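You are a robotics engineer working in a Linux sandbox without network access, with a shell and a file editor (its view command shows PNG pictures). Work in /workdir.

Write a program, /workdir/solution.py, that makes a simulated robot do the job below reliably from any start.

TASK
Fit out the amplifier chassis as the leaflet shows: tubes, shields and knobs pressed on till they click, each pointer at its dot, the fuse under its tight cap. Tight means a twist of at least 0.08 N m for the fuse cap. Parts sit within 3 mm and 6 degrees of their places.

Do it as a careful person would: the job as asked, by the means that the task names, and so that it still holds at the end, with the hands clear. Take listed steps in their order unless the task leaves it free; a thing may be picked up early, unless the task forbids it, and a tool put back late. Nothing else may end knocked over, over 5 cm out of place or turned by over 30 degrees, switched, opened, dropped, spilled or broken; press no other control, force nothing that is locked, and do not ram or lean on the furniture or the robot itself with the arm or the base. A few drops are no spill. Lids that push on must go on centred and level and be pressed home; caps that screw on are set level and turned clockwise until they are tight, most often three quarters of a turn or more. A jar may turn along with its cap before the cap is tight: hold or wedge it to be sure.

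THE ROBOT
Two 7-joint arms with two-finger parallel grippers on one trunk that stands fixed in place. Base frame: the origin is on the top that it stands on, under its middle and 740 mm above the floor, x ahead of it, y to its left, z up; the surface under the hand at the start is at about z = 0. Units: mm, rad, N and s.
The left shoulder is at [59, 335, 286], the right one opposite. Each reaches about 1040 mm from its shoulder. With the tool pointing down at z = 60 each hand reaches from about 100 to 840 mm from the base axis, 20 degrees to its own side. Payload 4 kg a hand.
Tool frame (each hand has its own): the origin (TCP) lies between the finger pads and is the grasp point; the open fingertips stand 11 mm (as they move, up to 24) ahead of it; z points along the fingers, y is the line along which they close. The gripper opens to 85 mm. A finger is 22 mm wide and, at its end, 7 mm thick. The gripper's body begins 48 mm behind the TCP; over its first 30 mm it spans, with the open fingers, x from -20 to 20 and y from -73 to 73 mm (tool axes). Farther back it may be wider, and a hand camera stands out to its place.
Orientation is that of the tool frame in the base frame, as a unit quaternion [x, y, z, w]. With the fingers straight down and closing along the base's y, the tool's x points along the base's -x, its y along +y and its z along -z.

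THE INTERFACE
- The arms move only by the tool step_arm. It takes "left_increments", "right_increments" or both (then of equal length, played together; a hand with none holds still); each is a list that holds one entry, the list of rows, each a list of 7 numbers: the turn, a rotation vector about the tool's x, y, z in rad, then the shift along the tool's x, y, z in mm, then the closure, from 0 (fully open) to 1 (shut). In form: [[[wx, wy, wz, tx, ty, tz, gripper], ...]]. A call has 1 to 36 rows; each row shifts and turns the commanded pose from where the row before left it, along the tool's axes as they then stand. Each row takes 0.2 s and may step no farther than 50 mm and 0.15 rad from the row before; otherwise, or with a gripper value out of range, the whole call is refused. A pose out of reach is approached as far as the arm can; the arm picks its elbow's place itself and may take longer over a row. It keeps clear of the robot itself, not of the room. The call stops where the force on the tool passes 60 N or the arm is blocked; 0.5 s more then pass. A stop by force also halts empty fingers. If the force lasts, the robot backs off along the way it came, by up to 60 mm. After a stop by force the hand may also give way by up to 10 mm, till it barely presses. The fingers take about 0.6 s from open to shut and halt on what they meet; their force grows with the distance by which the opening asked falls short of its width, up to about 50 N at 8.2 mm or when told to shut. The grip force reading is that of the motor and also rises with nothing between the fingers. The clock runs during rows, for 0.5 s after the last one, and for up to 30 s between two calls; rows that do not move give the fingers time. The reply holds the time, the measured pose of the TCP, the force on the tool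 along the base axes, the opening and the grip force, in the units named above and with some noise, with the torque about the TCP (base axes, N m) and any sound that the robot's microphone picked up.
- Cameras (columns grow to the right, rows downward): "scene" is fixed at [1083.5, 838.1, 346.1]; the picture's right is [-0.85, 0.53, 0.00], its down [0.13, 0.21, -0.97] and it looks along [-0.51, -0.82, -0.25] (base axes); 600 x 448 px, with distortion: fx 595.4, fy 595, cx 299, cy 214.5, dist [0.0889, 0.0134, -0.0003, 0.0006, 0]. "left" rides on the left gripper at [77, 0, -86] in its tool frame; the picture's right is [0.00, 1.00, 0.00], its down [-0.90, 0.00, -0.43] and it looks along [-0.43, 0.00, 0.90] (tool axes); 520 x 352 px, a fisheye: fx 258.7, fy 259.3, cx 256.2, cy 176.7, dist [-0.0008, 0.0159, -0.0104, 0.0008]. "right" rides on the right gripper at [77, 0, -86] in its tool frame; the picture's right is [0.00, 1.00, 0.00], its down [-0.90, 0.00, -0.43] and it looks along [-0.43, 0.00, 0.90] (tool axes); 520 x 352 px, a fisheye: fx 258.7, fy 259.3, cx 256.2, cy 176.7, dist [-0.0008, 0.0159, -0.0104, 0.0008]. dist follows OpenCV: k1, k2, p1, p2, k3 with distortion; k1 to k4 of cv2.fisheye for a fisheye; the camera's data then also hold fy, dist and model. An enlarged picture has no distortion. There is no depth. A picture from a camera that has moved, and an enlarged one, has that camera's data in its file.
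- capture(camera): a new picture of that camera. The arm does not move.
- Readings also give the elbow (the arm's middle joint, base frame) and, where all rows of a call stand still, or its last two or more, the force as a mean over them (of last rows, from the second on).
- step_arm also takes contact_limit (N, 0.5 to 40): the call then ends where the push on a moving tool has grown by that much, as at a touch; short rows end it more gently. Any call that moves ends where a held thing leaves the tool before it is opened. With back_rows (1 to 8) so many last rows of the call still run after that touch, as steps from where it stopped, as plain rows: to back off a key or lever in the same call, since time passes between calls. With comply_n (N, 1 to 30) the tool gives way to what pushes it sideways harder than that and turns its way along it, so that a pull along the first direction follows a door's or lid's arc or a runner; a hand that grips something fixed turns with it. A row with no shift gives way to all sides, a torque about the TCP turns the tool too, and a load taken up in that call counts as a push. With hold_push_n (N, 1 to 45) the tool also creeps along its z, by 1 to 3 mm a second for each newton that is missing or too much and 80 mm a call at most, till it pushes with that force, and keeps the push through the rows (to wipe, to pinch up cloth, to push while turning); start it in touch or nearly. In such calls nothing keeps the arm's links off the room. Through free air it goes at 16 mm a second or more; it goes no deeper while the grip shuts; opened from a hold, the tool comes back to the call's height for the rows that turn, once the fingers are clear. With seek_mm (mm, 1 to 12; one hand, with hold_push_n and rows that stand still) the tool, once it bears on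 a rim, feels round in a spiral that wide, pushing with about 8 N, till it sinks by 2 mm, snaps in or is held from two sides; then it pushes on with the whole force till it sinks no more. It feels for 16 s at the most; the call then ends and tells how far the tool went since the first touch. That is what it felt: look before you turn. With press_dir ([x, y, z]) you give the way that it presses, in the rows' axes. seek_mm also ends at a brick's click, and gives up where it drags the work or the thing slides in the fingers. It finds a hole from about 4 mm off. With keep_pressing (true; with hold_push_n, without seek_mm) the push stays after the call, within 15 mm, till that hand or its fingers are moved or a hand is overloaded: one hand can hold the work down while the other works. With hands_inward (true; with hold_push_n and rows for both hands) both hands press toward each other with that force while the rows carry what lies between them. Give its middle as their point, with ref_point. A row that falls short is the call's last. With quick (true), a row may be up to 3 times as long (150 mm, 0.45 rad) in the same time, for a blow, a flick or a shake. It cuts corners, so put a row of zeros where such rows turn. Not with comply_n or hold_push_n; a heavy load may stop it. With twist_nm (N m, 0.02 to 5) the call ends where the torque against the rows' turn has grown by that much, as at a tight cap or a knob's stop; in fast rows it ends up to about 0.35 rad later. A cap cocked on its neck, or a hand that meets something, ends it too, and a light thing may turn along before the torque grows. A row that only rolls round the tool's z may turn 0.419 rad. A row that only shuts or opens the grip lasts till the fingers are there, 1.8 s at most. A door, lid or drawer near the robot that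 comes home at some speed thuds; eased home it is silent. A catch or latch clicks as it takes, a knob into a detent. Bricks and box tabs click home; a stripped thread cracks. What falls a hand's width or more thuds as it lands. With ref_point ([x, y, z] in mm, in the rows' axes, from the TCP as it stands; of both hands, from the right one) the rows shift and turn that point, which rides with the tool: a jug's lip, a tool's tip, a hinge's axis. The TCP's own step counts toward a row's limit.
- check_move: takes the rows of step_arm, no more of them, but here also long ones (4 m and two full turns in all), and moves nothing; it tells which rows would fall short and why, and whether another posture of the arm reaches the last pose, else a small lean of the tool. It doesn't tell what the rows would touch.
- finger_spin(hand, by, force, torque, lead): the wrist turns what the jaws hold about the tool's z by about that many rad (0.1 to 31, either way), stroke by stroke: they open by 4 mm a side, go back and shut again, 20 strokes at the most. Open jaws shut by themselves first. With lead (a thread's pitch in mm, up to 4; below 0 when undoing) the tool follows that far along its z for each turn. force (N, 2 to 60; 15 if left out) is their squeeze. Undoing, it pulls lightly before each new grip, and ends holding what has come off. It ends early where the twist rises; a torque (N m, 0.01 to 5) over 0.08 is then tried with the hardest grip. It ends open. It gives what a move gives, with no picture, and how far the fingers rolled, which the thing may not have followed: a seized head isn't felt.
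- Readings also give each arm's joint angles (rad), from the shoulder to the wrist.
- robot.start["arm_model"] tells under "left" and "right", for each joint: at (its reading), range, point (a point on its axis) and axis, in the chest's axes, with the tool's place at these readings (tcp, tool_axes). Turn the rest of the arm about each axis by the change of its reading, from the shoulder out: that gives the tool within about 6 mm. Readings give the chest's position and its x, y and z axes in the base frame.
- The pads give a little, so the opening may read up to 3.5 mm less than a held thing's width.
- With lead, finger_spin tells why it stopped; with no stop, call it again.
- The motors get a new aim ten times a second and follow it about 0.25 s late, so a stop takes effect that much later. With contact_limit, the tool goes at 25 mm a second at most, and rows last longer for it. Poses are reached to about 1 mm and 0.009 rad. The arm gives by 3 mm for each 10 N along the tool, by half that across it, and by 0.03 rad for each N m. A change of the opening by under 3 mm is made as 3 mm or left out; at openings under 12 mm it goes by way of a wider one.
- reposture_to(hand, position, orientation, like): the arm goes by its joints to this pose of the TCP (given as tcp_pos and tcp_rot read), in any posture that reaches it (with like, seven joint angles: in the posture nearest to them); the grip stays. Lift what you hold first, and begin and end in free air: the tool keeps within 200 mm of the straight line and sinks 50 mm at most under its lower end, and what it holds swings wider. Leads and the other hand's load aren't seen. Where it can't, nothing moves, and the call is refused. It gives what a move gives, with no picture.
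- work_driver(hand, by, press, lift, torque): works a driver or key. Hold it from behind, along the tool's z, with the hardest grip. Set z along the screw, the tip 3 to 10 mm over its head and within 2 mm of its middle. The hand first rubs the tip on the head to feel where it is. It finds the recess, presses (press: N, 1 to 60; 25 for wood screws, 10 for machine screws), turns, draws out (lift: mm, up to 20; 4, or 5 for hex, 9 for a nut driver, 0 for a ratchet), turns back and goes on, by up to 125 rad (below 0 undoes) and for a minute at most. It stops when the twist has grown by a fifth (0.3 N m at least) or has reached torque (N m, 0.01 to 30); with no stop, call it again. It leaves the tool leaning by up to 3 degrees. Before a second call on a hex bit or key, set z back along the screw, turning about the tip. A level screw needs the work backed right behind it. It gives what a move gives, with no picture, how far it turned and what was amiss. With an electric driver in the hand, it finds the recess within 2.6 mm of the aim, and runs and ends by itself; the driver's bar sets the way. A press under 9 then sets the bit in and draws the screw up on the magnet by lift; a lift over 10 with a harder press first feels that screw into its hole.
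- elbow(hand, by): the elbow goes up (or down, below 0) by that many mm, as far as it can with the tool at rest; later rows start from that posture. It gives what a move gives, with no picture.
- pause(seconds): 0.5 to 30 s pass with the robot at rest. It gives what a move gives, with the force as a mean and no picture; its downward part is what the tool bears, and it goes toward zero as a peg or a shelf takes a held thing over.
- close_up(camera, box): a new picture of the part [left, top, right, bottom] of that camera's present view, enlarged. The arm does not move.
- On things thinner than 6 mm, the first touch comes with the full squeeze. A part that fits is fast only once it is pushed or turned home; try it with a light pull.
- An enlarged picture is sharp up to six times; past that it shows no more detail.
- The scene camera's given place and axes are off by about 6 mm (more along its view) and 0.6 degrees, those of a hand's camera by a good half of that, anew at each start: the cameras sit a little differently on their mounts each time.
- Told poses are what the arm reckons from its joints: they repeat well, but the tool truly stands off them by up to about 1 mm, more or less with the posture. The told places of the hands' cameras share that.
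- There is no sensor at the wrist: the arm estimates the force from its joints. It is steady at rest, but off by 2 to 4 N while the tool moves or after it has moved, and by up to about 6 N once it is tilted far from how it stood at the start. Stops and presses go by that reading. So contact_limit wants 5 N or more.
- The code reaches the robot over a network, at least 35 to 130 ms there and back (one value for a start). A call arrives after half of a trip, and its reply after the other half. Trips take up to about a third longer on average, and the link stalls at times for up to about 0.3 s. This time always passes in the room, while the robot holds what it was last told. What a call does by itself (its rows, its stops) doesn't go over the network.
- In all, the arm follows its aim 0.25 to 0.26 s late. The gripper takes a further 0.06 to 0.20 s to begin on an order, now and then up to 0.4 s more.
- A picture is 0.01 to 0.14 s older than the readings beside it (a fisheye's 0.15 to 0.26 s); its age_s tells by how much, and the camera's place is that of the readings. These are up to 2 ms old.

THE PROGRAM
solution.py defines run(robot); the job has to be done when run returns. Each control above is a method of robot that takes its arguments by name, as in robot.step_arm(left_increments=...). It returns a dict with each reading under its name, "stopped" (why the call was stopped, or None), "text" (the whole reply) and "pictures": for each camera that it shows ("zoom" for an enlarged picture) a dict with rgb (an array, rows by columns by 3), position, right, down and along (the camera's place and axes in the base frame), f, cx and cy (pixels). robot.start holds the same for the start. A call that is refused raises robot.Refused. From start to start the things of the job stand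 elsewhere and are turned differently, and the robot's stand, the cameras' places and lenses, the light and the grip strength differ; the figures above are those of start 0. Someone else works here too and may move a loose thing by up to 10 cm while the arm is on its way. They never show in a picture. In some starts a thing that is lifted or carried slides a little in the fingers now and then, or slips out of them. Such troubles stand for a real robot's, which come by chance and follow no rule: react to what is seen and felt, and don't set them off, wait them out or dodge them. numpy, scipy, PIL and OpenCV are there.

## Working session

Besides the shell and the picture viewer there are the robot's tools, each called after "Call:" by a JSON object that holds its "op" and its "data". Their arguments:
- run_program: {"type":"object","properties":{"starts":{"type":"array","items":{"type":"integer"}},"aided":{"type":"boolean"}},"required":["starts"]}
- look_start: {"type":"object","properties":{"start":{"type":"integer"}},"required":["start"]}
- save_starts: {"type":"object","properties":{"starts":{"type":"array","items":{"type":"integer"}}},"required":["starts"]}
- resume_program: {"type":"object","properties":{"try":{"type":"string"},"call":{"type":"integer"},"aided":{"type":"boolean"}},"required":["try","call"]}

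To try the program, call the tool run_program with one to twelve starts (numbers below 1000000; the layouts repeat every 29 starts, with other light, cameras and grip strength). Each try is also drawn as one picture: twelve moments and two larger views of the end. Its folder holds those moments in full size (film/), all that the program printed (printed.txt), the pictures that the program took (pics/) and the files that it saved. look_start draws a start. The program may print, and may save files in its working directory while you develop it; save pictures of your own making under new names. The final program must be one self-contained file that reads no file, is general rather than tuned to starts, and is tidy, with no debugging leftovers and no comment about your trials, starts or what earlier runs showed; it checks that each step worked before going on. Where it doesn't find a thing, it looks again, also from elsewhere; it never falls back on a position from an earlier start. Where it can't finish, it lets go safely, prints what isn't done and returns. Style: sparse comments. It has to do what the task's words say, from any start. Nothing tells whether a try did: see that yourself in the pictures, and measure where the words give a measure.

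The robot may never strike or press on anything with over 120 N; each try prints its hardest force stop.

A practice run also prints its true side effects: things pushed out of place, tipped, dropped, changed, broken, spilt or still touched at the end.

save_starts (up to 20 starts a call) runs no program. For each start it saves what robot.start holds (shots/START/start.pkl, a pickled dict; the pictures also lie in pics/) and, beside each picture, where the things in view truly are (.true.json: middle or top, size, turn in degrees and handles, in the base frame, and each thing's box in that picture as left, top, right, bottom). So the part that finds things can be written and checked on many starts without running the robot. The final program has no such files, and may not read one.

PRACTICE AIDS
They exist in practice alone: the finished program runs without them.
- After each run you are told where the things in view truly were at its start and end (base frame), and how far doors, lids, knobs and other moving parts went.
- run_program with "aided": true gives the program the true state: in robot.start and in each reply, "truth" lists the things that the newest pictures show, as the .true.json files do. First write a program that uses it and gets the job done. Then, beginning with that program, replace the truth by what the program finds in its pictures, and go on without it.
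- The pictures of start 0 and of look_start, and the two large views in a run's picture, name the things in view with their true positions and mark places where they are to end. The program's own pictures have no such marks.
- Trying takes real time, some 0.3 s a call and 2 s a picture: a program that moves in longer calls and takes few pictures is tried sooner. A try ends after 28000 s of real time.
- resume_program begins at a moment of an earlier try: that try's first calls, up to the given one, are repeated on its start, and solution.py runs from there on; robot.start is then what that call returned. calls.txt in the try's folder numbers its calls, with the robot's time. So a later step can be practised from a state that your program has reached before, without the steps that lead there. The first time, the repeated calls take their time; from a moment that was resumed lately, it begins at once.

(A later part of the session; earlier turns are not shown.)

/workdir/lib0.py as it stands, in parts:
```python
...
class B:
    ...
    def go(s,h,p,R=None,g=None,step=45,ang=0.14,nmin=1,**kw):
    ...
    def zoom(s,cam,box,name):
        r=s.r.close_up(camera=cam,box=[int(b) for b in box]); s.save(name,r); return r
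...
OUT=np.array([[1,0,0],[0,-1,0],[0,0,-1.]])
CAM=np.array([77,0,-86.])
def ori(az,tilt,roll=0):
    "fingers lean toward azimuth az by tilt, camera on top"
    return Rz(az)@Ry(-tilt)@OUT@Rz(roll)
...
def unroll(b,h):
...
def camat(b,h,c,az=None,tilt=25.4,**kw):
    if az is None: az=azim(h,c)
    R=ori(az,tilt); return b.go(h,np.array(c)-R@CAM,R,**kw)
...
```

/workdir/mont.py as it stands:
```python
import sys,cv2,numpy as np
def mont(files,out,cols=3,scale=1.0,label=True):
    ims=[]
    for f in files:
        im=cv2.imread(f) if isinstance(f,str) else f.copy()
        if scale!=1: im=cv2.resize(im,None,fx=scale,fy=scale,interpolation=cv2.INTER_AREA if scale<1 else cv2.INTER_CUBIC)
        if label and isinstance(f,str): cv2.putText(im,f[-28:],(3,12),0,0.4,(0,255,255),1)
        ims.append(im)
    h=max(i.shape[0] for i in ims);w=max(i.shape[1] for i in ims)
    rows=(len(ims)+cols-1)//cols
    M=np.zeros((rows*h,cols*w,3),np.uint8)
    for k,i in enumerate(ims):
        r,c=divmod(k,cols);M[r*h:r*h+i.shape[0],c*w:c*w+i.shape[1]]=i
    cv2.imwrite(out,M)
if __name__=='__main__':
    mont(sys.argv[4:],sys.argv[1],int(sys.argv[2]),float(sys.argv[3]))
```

View /workdir/v/a.png

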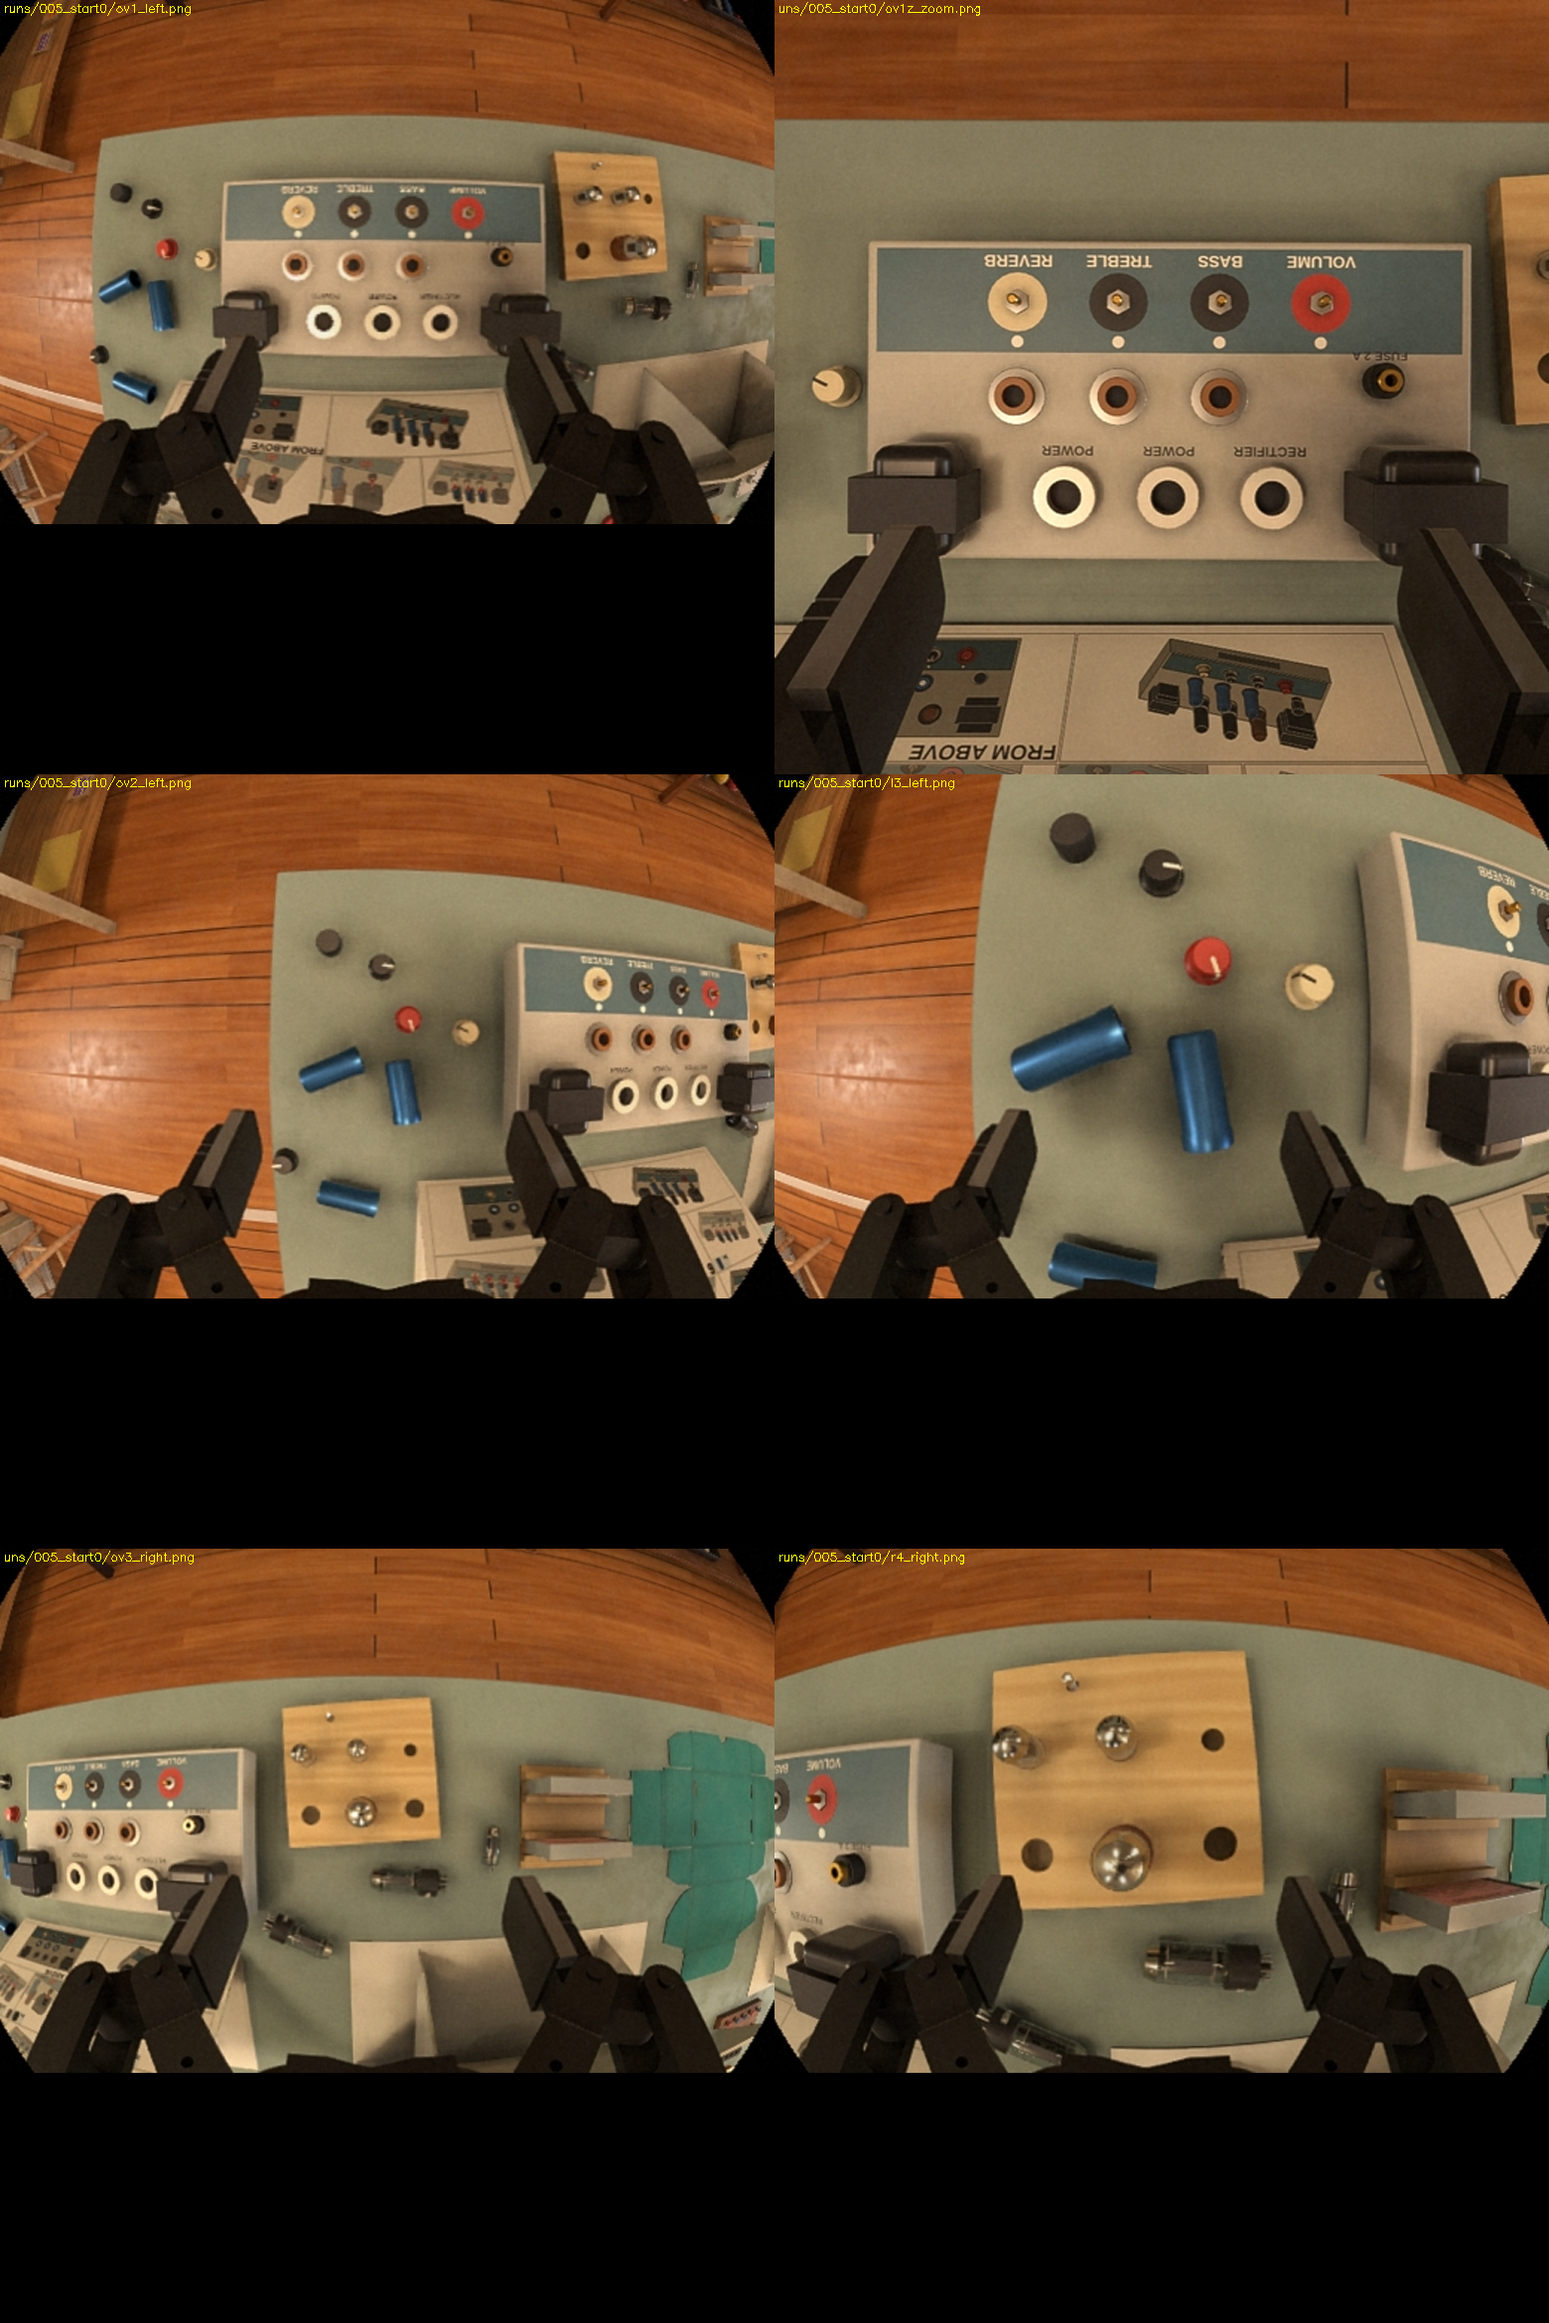

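View /workdir/v/b.png

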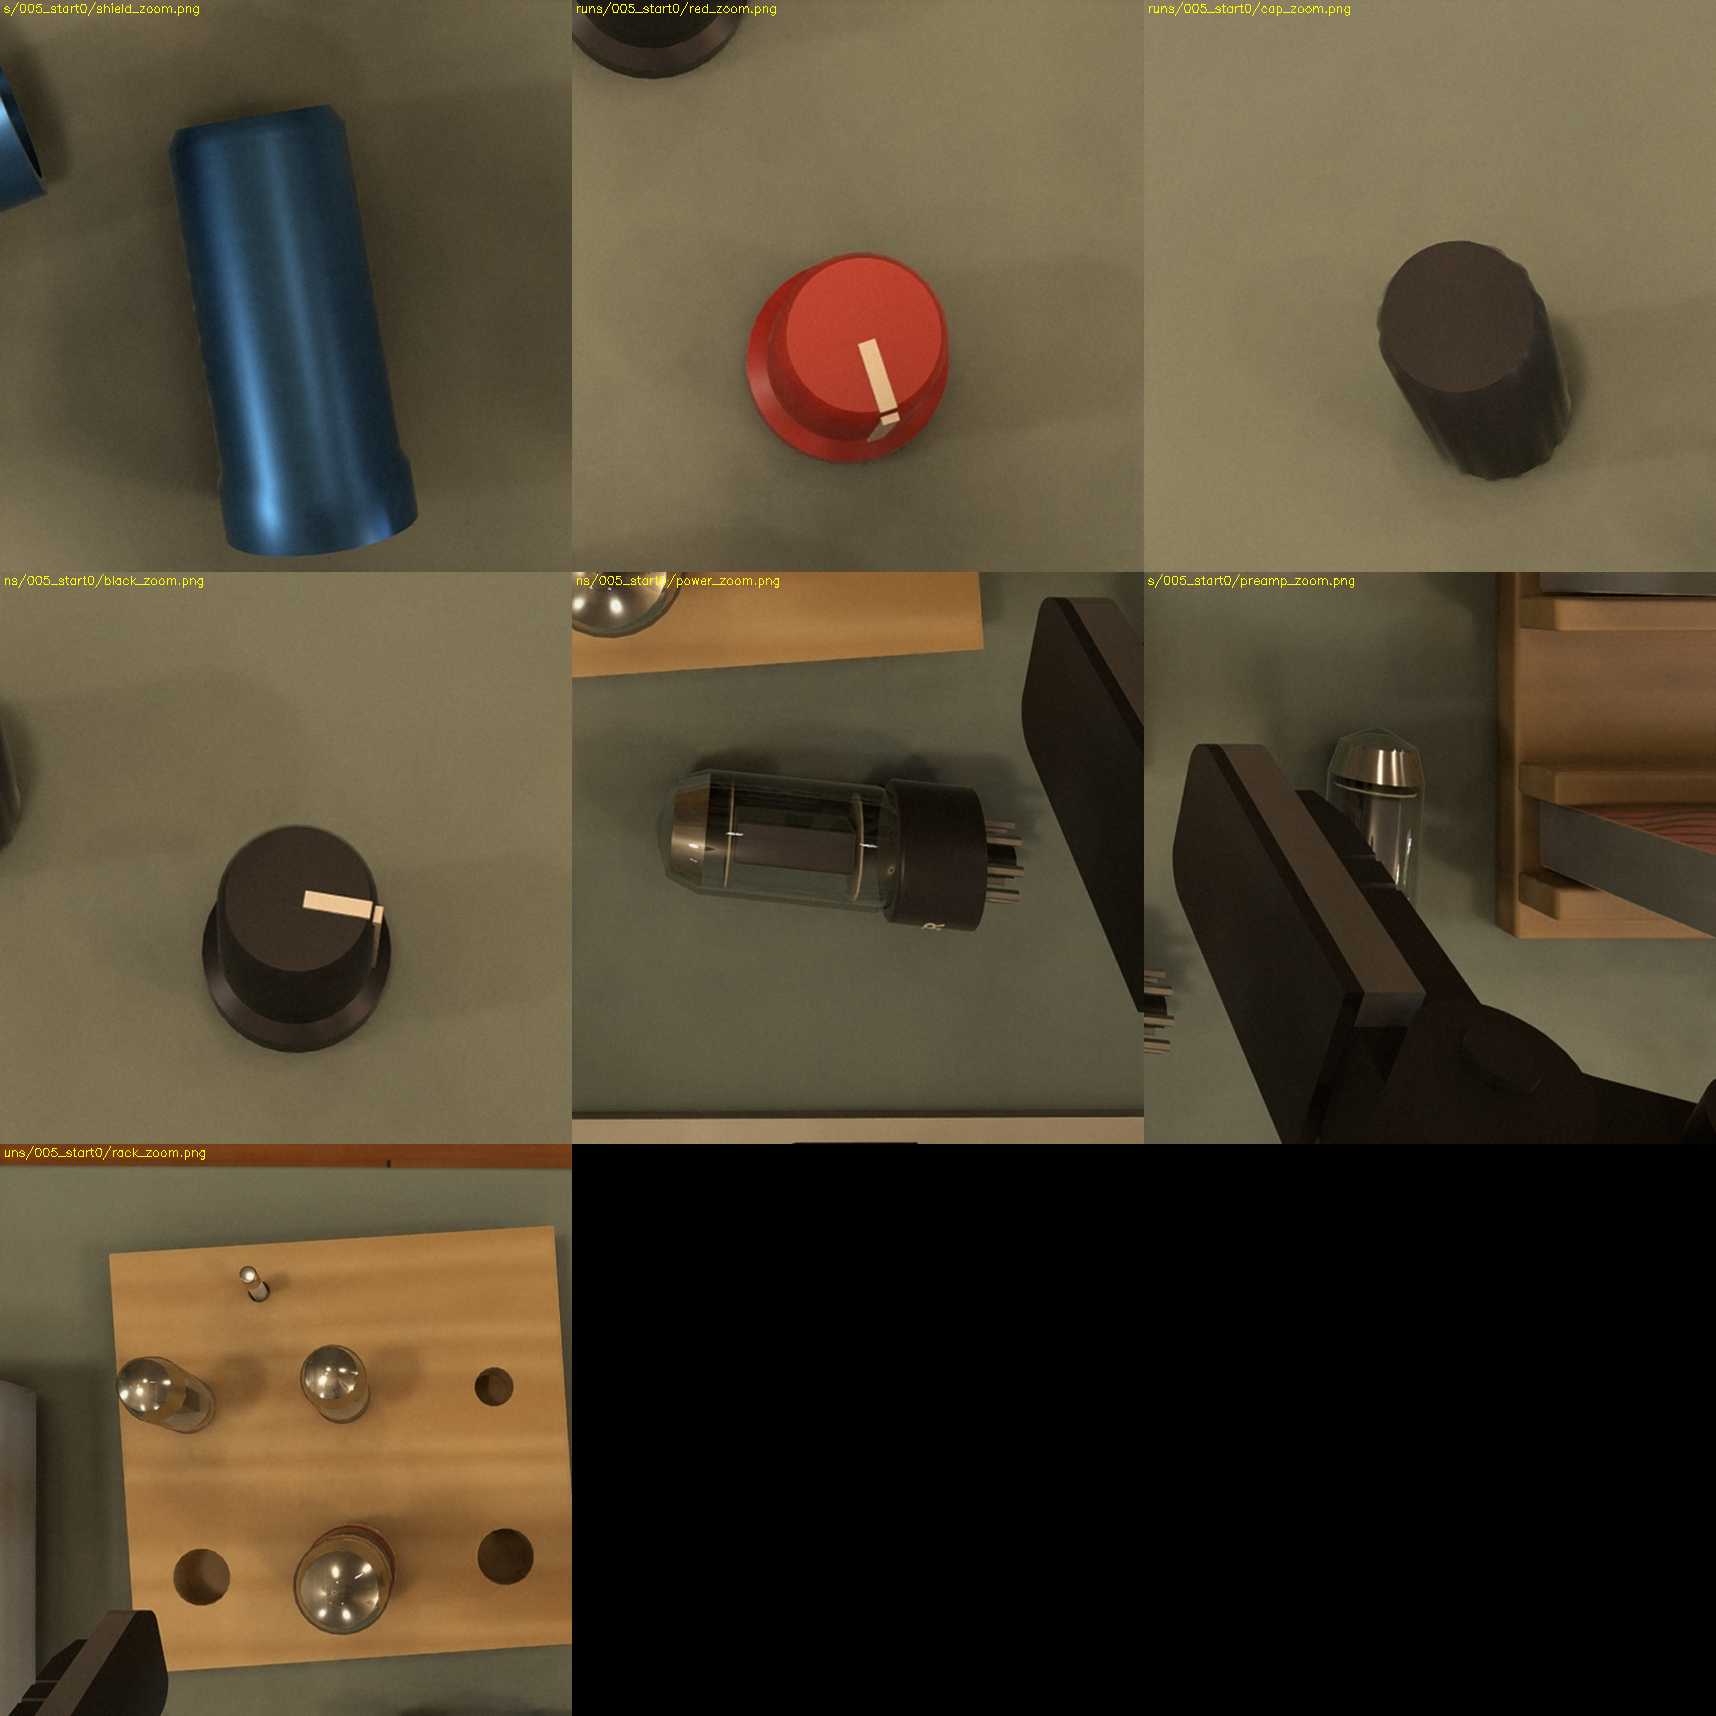

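View /workdir/v/c.png

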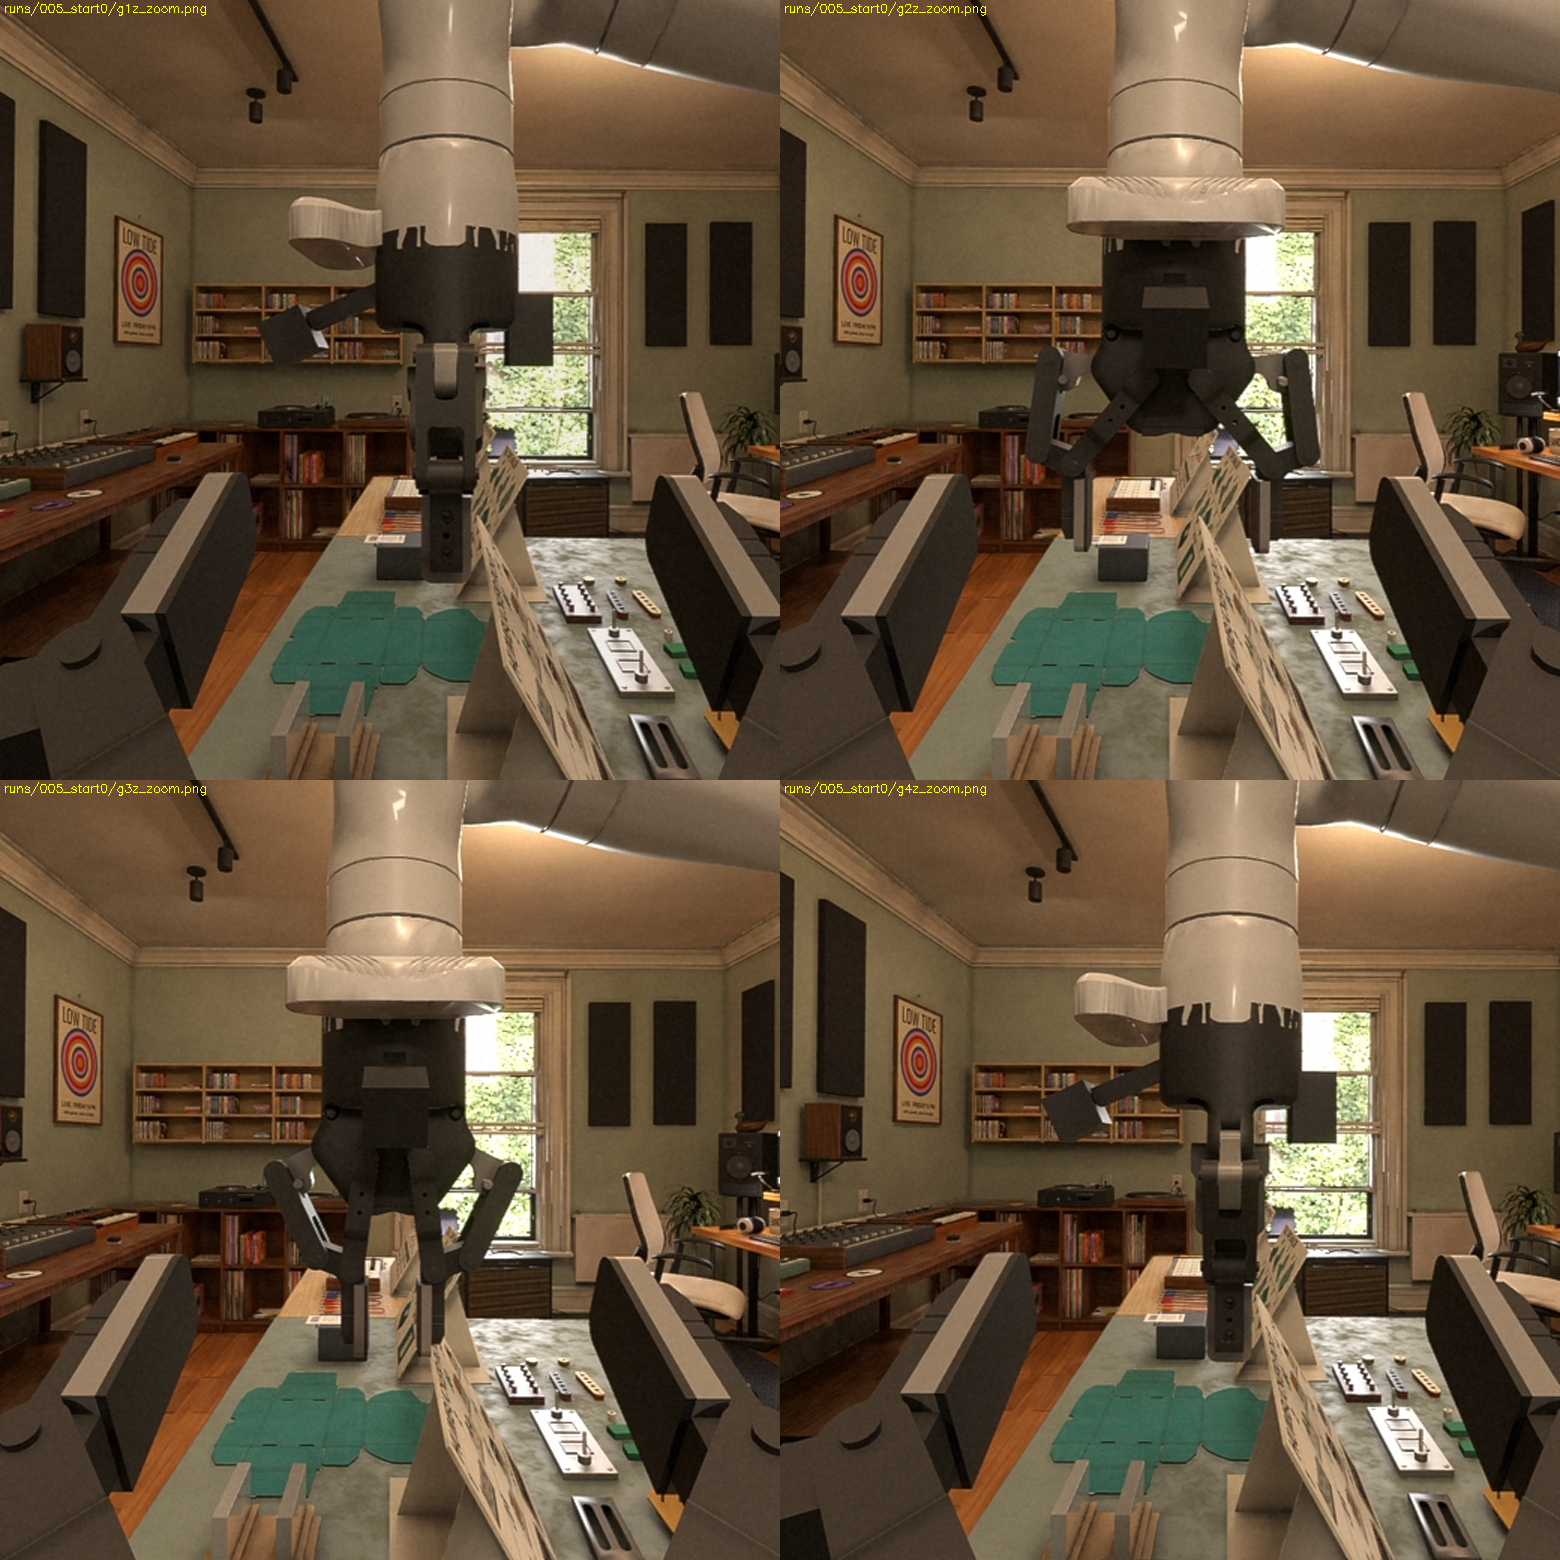

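```bash
cd /workdir; cat >> lib0.py <<'E'
def lookat(b,h,X,d,az,tilt,roll=0,**kw):
    "camera axis through X from distance d; tool orientation ori(az,tilt,roll)"
    R=ori(az,tilt,roll); al=R@np.array([-0.429,0,0.903]); c=np.array(X,float)-d*al
    b.go(h,c-R@CAM,R,**kw)
    return b.go(h,c-R@CAM,R)
def zoomc(b,cam,k,name,u=256,v=176):
    w=260/k
    return b.zoom(cam,[u-w,max(0,v-w),u+w,min(352,v+w)],name)
E
cat lib0.py > solution.py; cat >> solution.py <<'E'
def run(robot):
    b=B(robot)
    unroll(b,'left');unroll(b,'right')
    b.go('right',[425,-400,400],OUT)
    C=[650,20,45]
    camat(b,'left',[650,20,450],0)
    for i,(az,t,r,d) in enumerate([(0,25,0,300),(-90,25,0,300),(-90,60,0,300),(-45,45,0,300),(-140,5,0,300),(40,0,0,300),(0,0,0,300)]):
        lookat(b,'left',C,d,az,t,r)
        r=zoomc(b,'left',1.5,f'c{i}'); print(r['text'],r['pictures']['zoom']['f'])
    lookat(b,'left',[610,-10,45],200,0,0)
    zoomc(b,'left',3,'s0')
    lookat(b,'left',[670,-100,50],200,0,0)
    zoomc(b,'left',3,'s1')
    lookat(b,'left',[690,60,50],200,0,0)
    zoomc(b,'left',3,'s2')
    camat(b,'left',[650,200,450],0)
    b.zoom('scene',[160,170,380,330],'sc')
    b.zoom('scene',[200,200,300,290],'sc2')
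E
```

```text
(no output)
```

Call:
{"op": "run_program", "data": {"starts": [0]}}

```text
start 0: the program ran to its end; ended at 48 s after 41 calls; force stops 0; side effects: none; picture: runs/006_start0/film.png
truly, at the start (base frame, mm): amplifier chassis middle [650.0, 20.0, 58.0], turned 90.0 degrees; cartridge fuse middle [780.0, -250.0, 22.0], turned 94.0 degrees; rectifier tube middle [676.0, -287.0, 48.0], turned 94.0 degrees; power tube middle [598.0, -337.0, 16.0], turned 10.0 degrees; power tube middle [528.0, -212.0, 16.0], turned -38.0 degrees; preamp tube middle [634.0, -436.0, 11.0], turned -4.0 degrees; preamp tube middle [740.0, -282.0, 41.0], turned 94.0 degrees; preamp tube middle [737.0, -224.0, 41.0], turned 94.0 degrees; tube shield middle [598.0, 308.0, 15.0], turned 10.0 degrees; tube shield middle [480.0, 364.0, 15.0], turned 76.0 degrees; tube shield middle [619.0, 379.0, 15.0], turned 113.0 degrees; fuse cap middle [749.0, 384.0, 12.0], turned 29.0 degrees; red pointer knob middle [671.0, 302.0, 9.0], turned 108.0 degrees; black pointer knob middle [725.0, 329.0, 9.0], turned 171.0 degrees; black pointer knob middle [517.0, 433.0, 9.0], turned 12.0 degrees; cream pointer knob middle [658.0, 241.0, 9.0], turned -25.0 degrees
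truly, at the end (base frame, mm): amplifier chassis middle [650.0, 20.0, 58.0], turned 90.0 degrees; cartridge fuse middle [780.0, -250.0, 22.0], turned 94.0 degrees; rectifier tube middle [676.0, -287.0, 48.0], turned 94.0 degrees; power tube middle [598.0, -337.0, 16.0], turned 10.0 degrees; power tube middle [528.0, -212.0, 16.0], turned -38.0 degrees; preamp tube middle [634.0, -436.0, 11.0], turned -4.0 degrees; preamp tube middle [740.0, -282.0, 41.0], turned 94.0 degrees; preamp tube middle [737.0, -224.0, 41.0], turned 94.0 degrees; tube shield middle [598.0, 308.0, 15.0], turned 10.0 degrees; tube shield middle [480.0, 364.0, 15.0], turned 76.0 degrees; tube shield middle [619.0, 379.0, 15.0], turned 113.0 degrees; fuse cap middle [749.0, 384.0, 12.0], turned 29.0 degrees; red pointer knob middle [671.0, 302.0, 9.0], turned 108.0 degrees; black pointer knob middle [725.0, 329.0, 9.0], turned 171.0 degrees; black pointer knob middle [517.0, 433.0, 9.0], turned 12.0 degrees; cream pointer knob middle [658.0, 241.0, 9.0], turned -25.0 degrees
4.9 -400.2  401.2] err [-0.1 -0.2  1.2] 0.53 F [2.0, -0.9, -1.7] gap 85.2 t 11.2 []
left at [617.4  19.8 340.5] err [ 0.1 -0.2  1.2] 0.28 F [-0.5, 2.8, -1.6] gap 85.2 t 13.0 []
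left at [619.2  19.8 234.5] err [ 0.5 -0.2  0.1] 0.57 F [-0.2, 2.1, 0.1] gap 85.2 t 14.1 []
left at [618.9  19.6 234.4] err [ 0.2 -0.4 -0. ] 0.4 F [-0.3, 1.5, -1.1] gap 85.2 t 14.9 []
1.03 times; it has an f, cx and cy of its own 265.8
left at [649.3  50.8 235. ] err [-0.7 -0.5  0.6] 0.42 F [2.1, -0.8, -1.3] gap 85.2 t 17.9 []
left at [651.   51.7 233.7] err [ 1.   0.4 -0.7] 0.19 F [2.0, -1.1, -0.3] gap 85.2 t 18.6 []
1.03 times; it has an f, cx and cy of its own 265.8
left at [649.  153.1 182.9] err [-1.  -1.2  0.7] 0.25 F [2.1, -2.0, -4.2] gap 85.2 t 20.3 []
left at [650.4 155.  181.7] err [ 0.4  0.7 -0.5] 0.25 F [2.1, -2.0, -4.6] gap 85.2 t 21.0 []
1.03 times; it has an f, cx and cy of its own 265.8
left at [582.3  86.9 212.5] err [-1.1  0.3  0.2] 0.53 F [0.3, 1.4, -2.4] gap 85.2 t 23.0 []
left at [583.5  86.9 212. ] err [ 0.1  0.3 -0.3] 0.25 F [-0.4, 1.7, -2.2] gap 85.2 t 23.7 []
1.03 times; it has an f, cx and cy of its own 265.8
left at [623.3  -2.8 233.1] err [ 0.4 -0.1 -0.6] 0.36 F [0.9, -0.2, -0.8] gap 85.2 t 27.0 []
left at [623.2  -2.7 234.3] err [0.3 0.  0.6] 0.24 F [0.3, -0.7, 0.1] gap 85.2 t 27.7 []
1.03 times; it has an f, cx and cy of its own 265.8
left at [689.7  53.5 229.3] err [ 0.1  0.3 -0.6] 0.28 F [-2.1, -0.5, -0.7] gap 85.2 t 33.1 []
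left at [689.6  53.4 229.7] err [-0.   0.2 -0.2] 0.34 F [-2.1, -0.7, -0.7] gap 85.2 t 33.8 []
1.03 times; it has an f, cx and cy of its own 265.8
left at [690.7  43.6 229.4] err [-11.   23.6  -0.5] 28.25 F [0.6, 0.7, -1.2] gap 85.2 t 36.0 []
left at [691.2  40.9 228.7] err [-10.5  20.9  -1.2] 24.25 F [-0.6, -0.9, -0.8] gap 85.2 t 37.1 []
1.03 times; it has an f, cx and cy of its own 265.8
left at [618.8 -10.2 140.6] err [ 0.  -0.2  1. ] 0.51 F [0.6, -0.8, -1.6] gap 85.2 t 39.0 []
left at [618.9  -9.7 139.4] err [ 0.1  0.3 -0.2] 0.34 F [-0.3, -0.9, -1.7] gap 85.2 t 39.7 []
left at [657.3 -68.4 141.9] err [-21.5  31.6  -2.7] 0.43 F [0.5, 0.4, -0.4] gap 85.2 t 42.0 []
left at [657.3 -70.1 142.3] err [-21.5  29.9  -2.3] 0.62 F [0.5, 0.5, -1.0] gap 85.2 t 43.4 []
left at [698.8  59.6 144.2] err [ 0.  -0.4 -0.4] 0.36 F [0.0, 0.5, -1.0] gap 85.2 t 45.1 []
left at [698.8  60.3 143.6] err [ 0.   0.3 -1. ] 0.11 F [0.3, 0.4, -0.8] gap 85.2 t 45.9 []
left at [616.5 199.3 340.4] err [-0.8 -0.7  1.1] 0.18 F [-0.1, 1.1, -0.3] gap 85.2 t 47.8 []
```

```bash
cd /workdir; python3 -c "
import pickle,glob
for f in ['runs/005_start0/'+n for n in ['ov1z','shield','red','power','rack','g1z']]+['runs/006_start0/'+n for n in ['c0','s0','sc','sc2']]:
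    r=pickle.load(open(f+'.pkl','rb'));p=r['pictures']['zoom'];print(f,r['text'],p['rgb'].shape,p['f'],p['cx'],p['cy'],p['along'],p['right'],p['position'])
r=pickle.load(open('runs/005_start0/ov1.pkl','rb'));print(r.keys(), r['text'])
"; d=runs/006_start0; python3 mont.py v/a.png 3 1 $d/{c2,c3,s0,s1,s2,sc2}_zoom.png
```

```text
runs/005_start0/ov1z 1.75 times; it has an f, cx and cy of its own (520, 520, 3) 452.2 262.7 263.4 [-8.0e-04  2.3e-03 -1.0e+00] [-0.0047 -1.     -0.0023] [649.3  18.6 450.8]
runs/005_start0/shield 4.78 times; it has an f, cx and cy of its own (520, 520, 3) 1235.5 118.0 122.4 [ 0.0049  0.0037 -1.    ] [ 0.0014 -1.     -0.0037] [619.2 329.8 219.1]
runs/005_start0/red 5.57 times; it has an f, cx and cy of its own (520, 520, 3) 1441.4 53.3 622.7 [ 0.0048  0.0034 -1.    ] [ 0.0013 -1.     -0.0034] [619.1 329.8 219.1]
runs/005_start0/power 3.41 times; it has an f, cx and cy of its own (520, 520, 3) 883.3 115.8 -133.4 [ 0.0027 -0.0036 -1.    ] [-0.002  -1.      0.0036] [ 699.3 -300.4  259.3]
runs/005_start0/rack 2.19 times; it has an f, cx and cy of its own (520, 520, 3) 567.4 362.6 324.2 [ 0.0027 -0.0035 -1.    ] [-0.0018 -1.      0.0035] [ 699.3 -300.3  259.3]
runs/005_start0/g1z 1.49 times; it has an f, cx and cy of its own (520, 520, 3) 386.1 297.5 238.8 [ 0.0042 -1.      0.0089] [-1.     -0.0042  0.0023] [520.  151.4 479.6]
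runs/006_start0/c0 1.03 times; it has an f, cx and cy of its own (520, 520, 3) 265.8 261.4 262.5 [-0.0126 -0.0051 -0.9999] [ 0.0047 -1.      0.005 ] [652.2  20.5 344.2]
runs/006_start0/s0 2.78 times; it has an f, cx and cy of its own (520, 520, 3) 718.2 262.2 263.8 [-0.4325 -0.0053 -0.9016] [ 0.0018 -1.      0.0049] [695.5  -9.  224.8]
runs/006_start0/sc 2.74 times; it has an f, cx and cy of its own (447, 600, 3) 1629.7 378.6 126.6 [-0.5142 -0.8212 -0.2475] [-0.8475  0.5307  0.    ] [1083.5  838.1  346.1]
runs/006_start0/sc2 4.97 times; it has an f, cx and cy of its own (447, 600, 3) 2959.4 542.9 71.8 [-0.5142 -0.8212 -0.2475] [-0.8475  0.5307  0.    ] [1083.5  838.1  346.1]
dict_keys(['stopped', 'text', 'taken', 'truth', 'pictures']) taken
```

View /workdir/v/a.png

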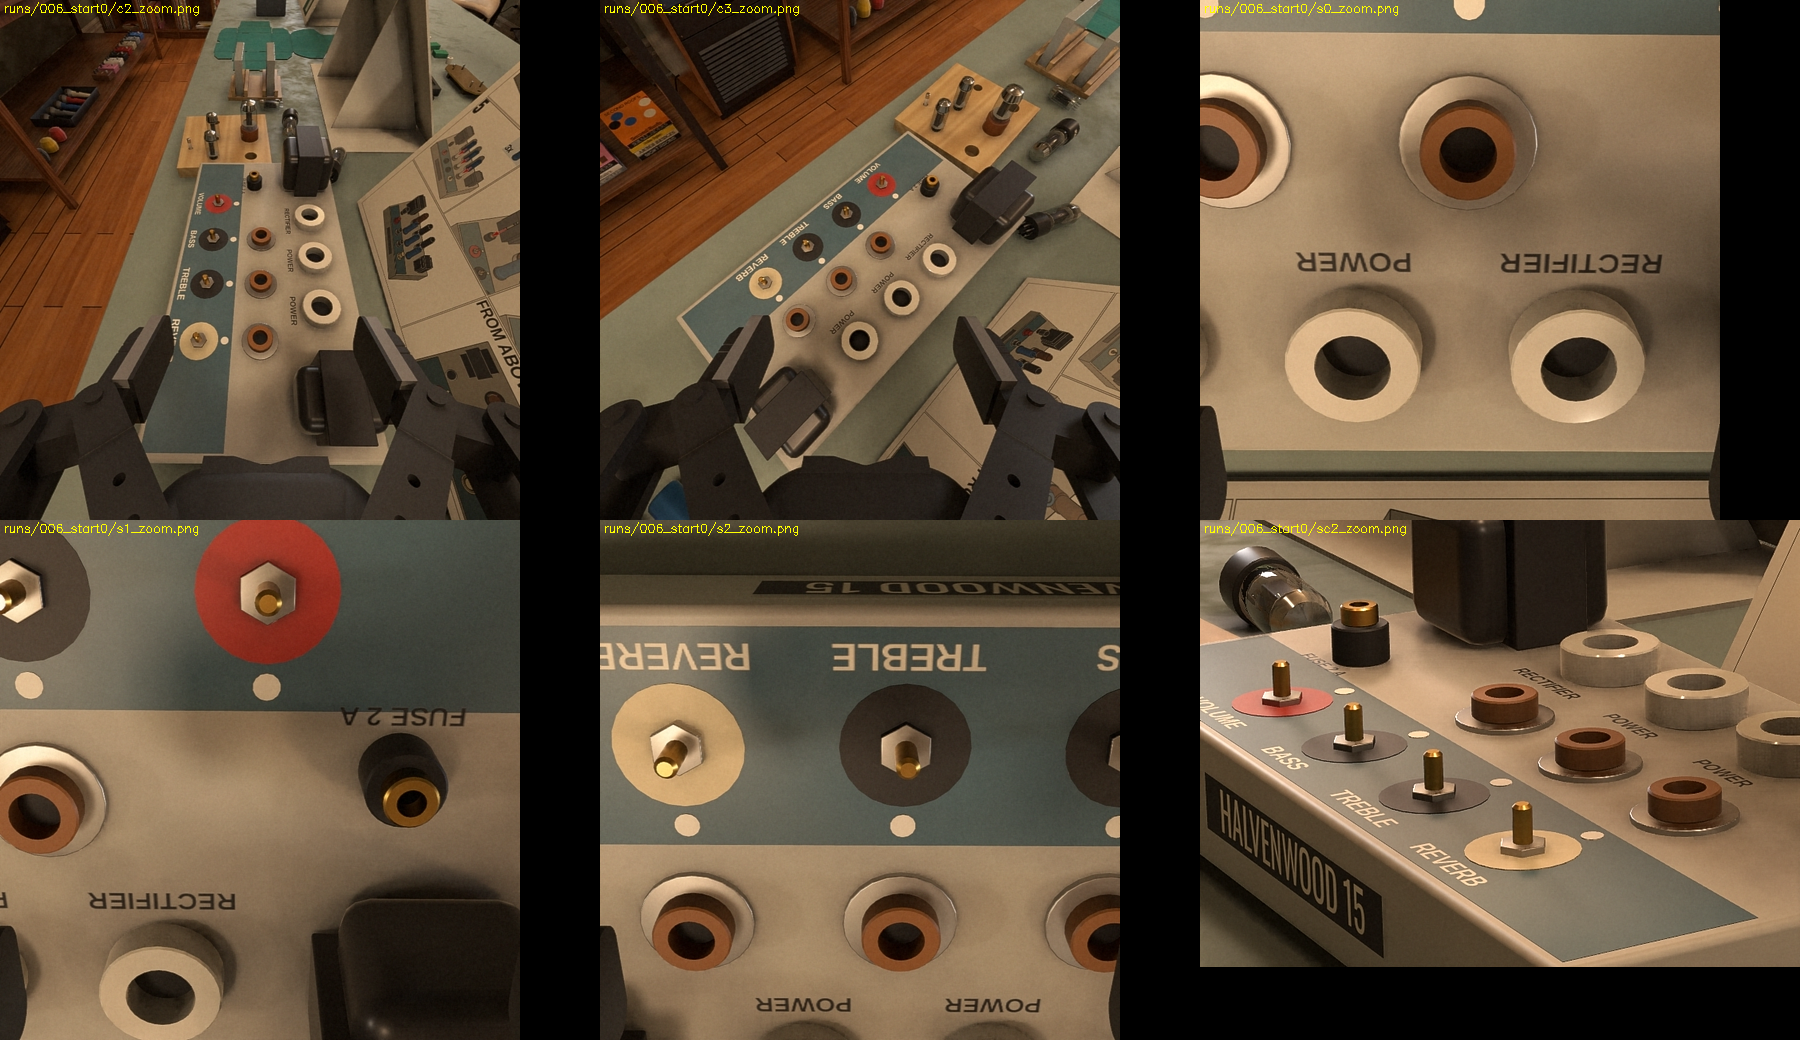

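```bash
cd /workdir; cat > fitch.py <<'E'
import pickle,numpy as np,cv2
from scipy.optimize import least_squares
from scipy.ndimage import map_coordinates,gaussian_filter
from scipy.spatial.transform import Rotation as Rot
def load(f): return list(pickle.load(open(f+'.pkl','rb'))['pictures'].values())[0]
pics=[load('runs/006_start0/'+n) for n in ['c0','c1','c2','c3','c4','c5','c6','s0','s1','s2']]+[load('runs/005_start0/ov1z')]
P0=dict(top=48,kx=54,ky=87,kd=60,kr=17.5,dx=30.5,dr=3.6,ox=-60,oy=60,od=60,oz=12,oro=18,ori=10,nx=-1,ny=87,nd=60,nz=9,nro=11,nri=6.5,fx=8,fy=-128,fz=20,fr=3.5,px0=24,px1=86,py=172)
def model(m):
    a=np.linspace(0,2*np.pi,24,endpoint=False);c=np.c_[np.cos(a),np.sin(a),0*a];P=[];N=[];G=[]
    def circ(x,y,z,r,g): P.append(np.array([x,y,z+m['top']])+r*c);N.append(c);G.extend([g]*len(c))
    for i in range(4):
        circ(m['kx'],m['ky']-i*m['kd'],0,m['kr'],'disc');circ(m['dx'],m['ky']-i*m['kd'],0,m['dr'],'dot')
    for i in range(3):
        circ(m['ox'],m['oy']-i*m['od'],m['oz'],m['ori'],'ohole');circ(m['ox'],m['oy']-i*m['od'],m['oz'],m['oro'],'oout')
        circ(m['nx'],m['ny']-i*m['nd'],m['nz'],m['nri'],'nhole');circ(m['nx'],m['ny']-i*m['nd'],m['nz'],m['nro'],'nout')
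    circ(m['fx'],m['fy'],m['fz'],m['fr'],'fuse')
    for y in np.linspace(-160,160,30):
        for x in (m['px0'],m['px1']): P.append([[x,y,m['top']]]);N.append([[1,0,0]]);G.append('pan')
    for x in np.linspace(30,80,8):
        for y in (-m['py'],m['py']): P.append([[x,y,m['top']]]);N.append([[0,1,0]]);G.append('pan')
    return np.vstack(P),np.vstack(N),np.array(G)
keys=list(P0)
def proj(p,X,he,fs=0,dv=np.zeros(3)):
    Rc=np.c_[p['right'],p['down'],p['along']];u,_,vt=np.linalg.svd(Rc);Rc=u@vt
    pos=p['position']+Rc@he[:3]+dv;Rc=Rc@Rot.from_rotvec(he[3:]/100).as_matrix()
    x=(X-pos)@Rc
    return np.c_[p['cx'],p['cy']]+p['f']*(1+fs/100)*x[:,:2]/x[:,2:]
def unpack(v):
    m=dict(zip(keys,v[:len(keys)]));r=v[len(keys):];return m,r[:6],r[6:9],r[9],r[10:].reshape(-1,3)
def world(X,c): return X@Rot.from_euler('z',c[2]/100).as_matrix().T+[650+c[0],20+c[1],0]
v=np.r_[list(P0.values()),np.zeros(10),np.zeros(3*len(pics))]
for it,w in enumerate([5,4,3,2,1.5,1.2,1,1]):
    m,he,c,fs,dv=unpack(v);P,N,G=model(m);obs=[]
    for k,p in enumerate(pics):
        im=gaussian_filter(p['rgb'].astype(float),(0.7,0.7,0))
        uv=proj(p,world(P,c),he,fs,dv[k]);T=np.cross(N,[0,0,1]);t=proj(p,world(P+0.1*T,c),he,fs,dv[k])-uv
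        sc=p['f']/np.linalg.norm(world(P,c)-p['position'],axis=1)
        t/=np.linalg.norm(t,axis=1)[:,None];n=np.c_[t[:,1],-t[:,0]]
        s=np.linspace(-1,1,61)[None]*np.maximum(w*sc,2)[:,None]
        q=uv[:,None]+s[...,None]*n[:,None]
        pr=np.stack([map_coordinates(im[...,ch],[q[...,1],q[...,0]],order=3,mode='nearest') for ch in range(3)],-1)
        g=np.linalg.norm(np.gradient(pr,axis=1),axis=2)/(s[:,1]-s[:,0])[:,None];j=g.argmax(1);i=np.arange(len(P))
        ok=(j>0)&(j<60)&(g[i,j]>7)&(uv>3).all(1)&(uv<516).all(1)
        obs.append((ok,q[i,j],n))
    def res(v,sep=False):
        m,he,c,fs,dv=unpack(v);P,N,G=model(m);W=world(P,c)
        r=[((proj(p,W,he,fs,dv[k])-q)*n).sum(1)[ok] for k,(p,(ok,q,n)) in enumerate(zip(pics,obs))]
        if sep: return r
        return np.concatenate(r+[c[:2]*3,[c[2]*0.1,fs*FS],dv.ravel()*(1 if it>3 else 10),he*0.02])
    FS=100
    v=least_squares(res,v,loss='soft_l1',f_scale=0.3).x
    m,he,c,fs,dv=unpack(v)
    print(w,[round(float(np.median(np.abs(r))),2) for r in res(v,True)])
print({k:round(float(x),2) for k,x in m.items()});print('he',he.round(2),'c',c.round(2),'fs',fs);print(dv.round(2))
P,N,G=model(m);ims=[]
for k in (2,7,8):
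    p=pics[k];im=p['rgb'][...,::-1].copy()
    for u in proj(p,world(P,c),he,fs,dv[k]): cv2.circle(im,(int(u[0]*16),int(u[1]*16)),12,(0,255,0),-1,cv2.LINE_AA,4)
    ims.append(im)
cv2.imwrite('v/a.png',np.hstack(ims))
E
time python3 fitch.py
```

```text
5 [0.3, 1.84, 1.09, 0.55, 2.01, 0.69, 0.48, 3.61, 3.98, 6.07, 0.41]
4 [0.16, 1.17, 0.22, 0.19, 1.93, 0.15, 0.16, 1.01, 0.51, 1.48, 0.29]
3 [0.12, 0.19, 0.16, 0.15, 1.12, 0.11, 0.12, 0.95, 0.35, 0.32, 0.27]
2 [0.12, 0.13, 0.14, 0.15, 0.83, 0.11, 0.1, 0.67, 0.25, 0.29, 0.27]
1.5 [0.11, 0.13, 0.13, 0.14, 0.77, 0.09, 0.11, 0.82, 0.23, 0.23, 0.27]
1.2 [0.13, 0.13, 0.13, 0.13, 0.65, 0.1, 0.11, 0.64, 0.24, 0.21, 0.27]
1 [0.12, 0.13, 0.13, 0.13, 0.16, 0.1, 0.12, 0.72, 0.26, 0.25, 0.28]
1 [0.12, 0.13, 0.13, 0.14, 0.12, 0.13, 0.13, 0.71, 0.27, 0.25, 0.27]
{'top': 53.87, 'kx': 57.09, 'ky': 89.99, 'kd': 59.96, 'kr': 17.5, 'dx': 33.58, 'dr': 3.51, 'ox': -56.78, 'oy': 60.03, 'od': 59.91, 'oz': 11.64, 'oro': 17.72, 'ori': 9.96, 'nx': 1.39, 'ny': 89.78, 'nd': 60.41, 'nz': -0.16, 'nro': 11.27, 'nri': 9.92, 'fx': 11.22, 'fy': -124.87, 'fz': 20.7, 'fr': 3.51, 'px0': 27.16, 'px1': 89.07, 'py': 173.72}
he [-0.81 -4.07 -2.58  0.12  0.06 -0.67] c [-0.   -0.06  0.04] fs -6.594925175269396e-05
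[[-0.56  0.02 -0.02]
 [-0.17 -0.02  0.16]
 [-0.62 -0.32 -1.03]
 [ 0.21  0.48  0.56]
 [ 0.02  0.12  0.28]
 [ 0.33 -0.12 -0.18]
 [ 0.15 -0.42  0.38]
 [ 0.11  0.27  0.03]
 [ 0.2   0.06 -0.12]
 [-0.23  0.14 -0.4 ]
 [ 0.05  1.22 -0.07]]
real	0m10.679s
user	0m17.932s
sys	0m0.198s
```

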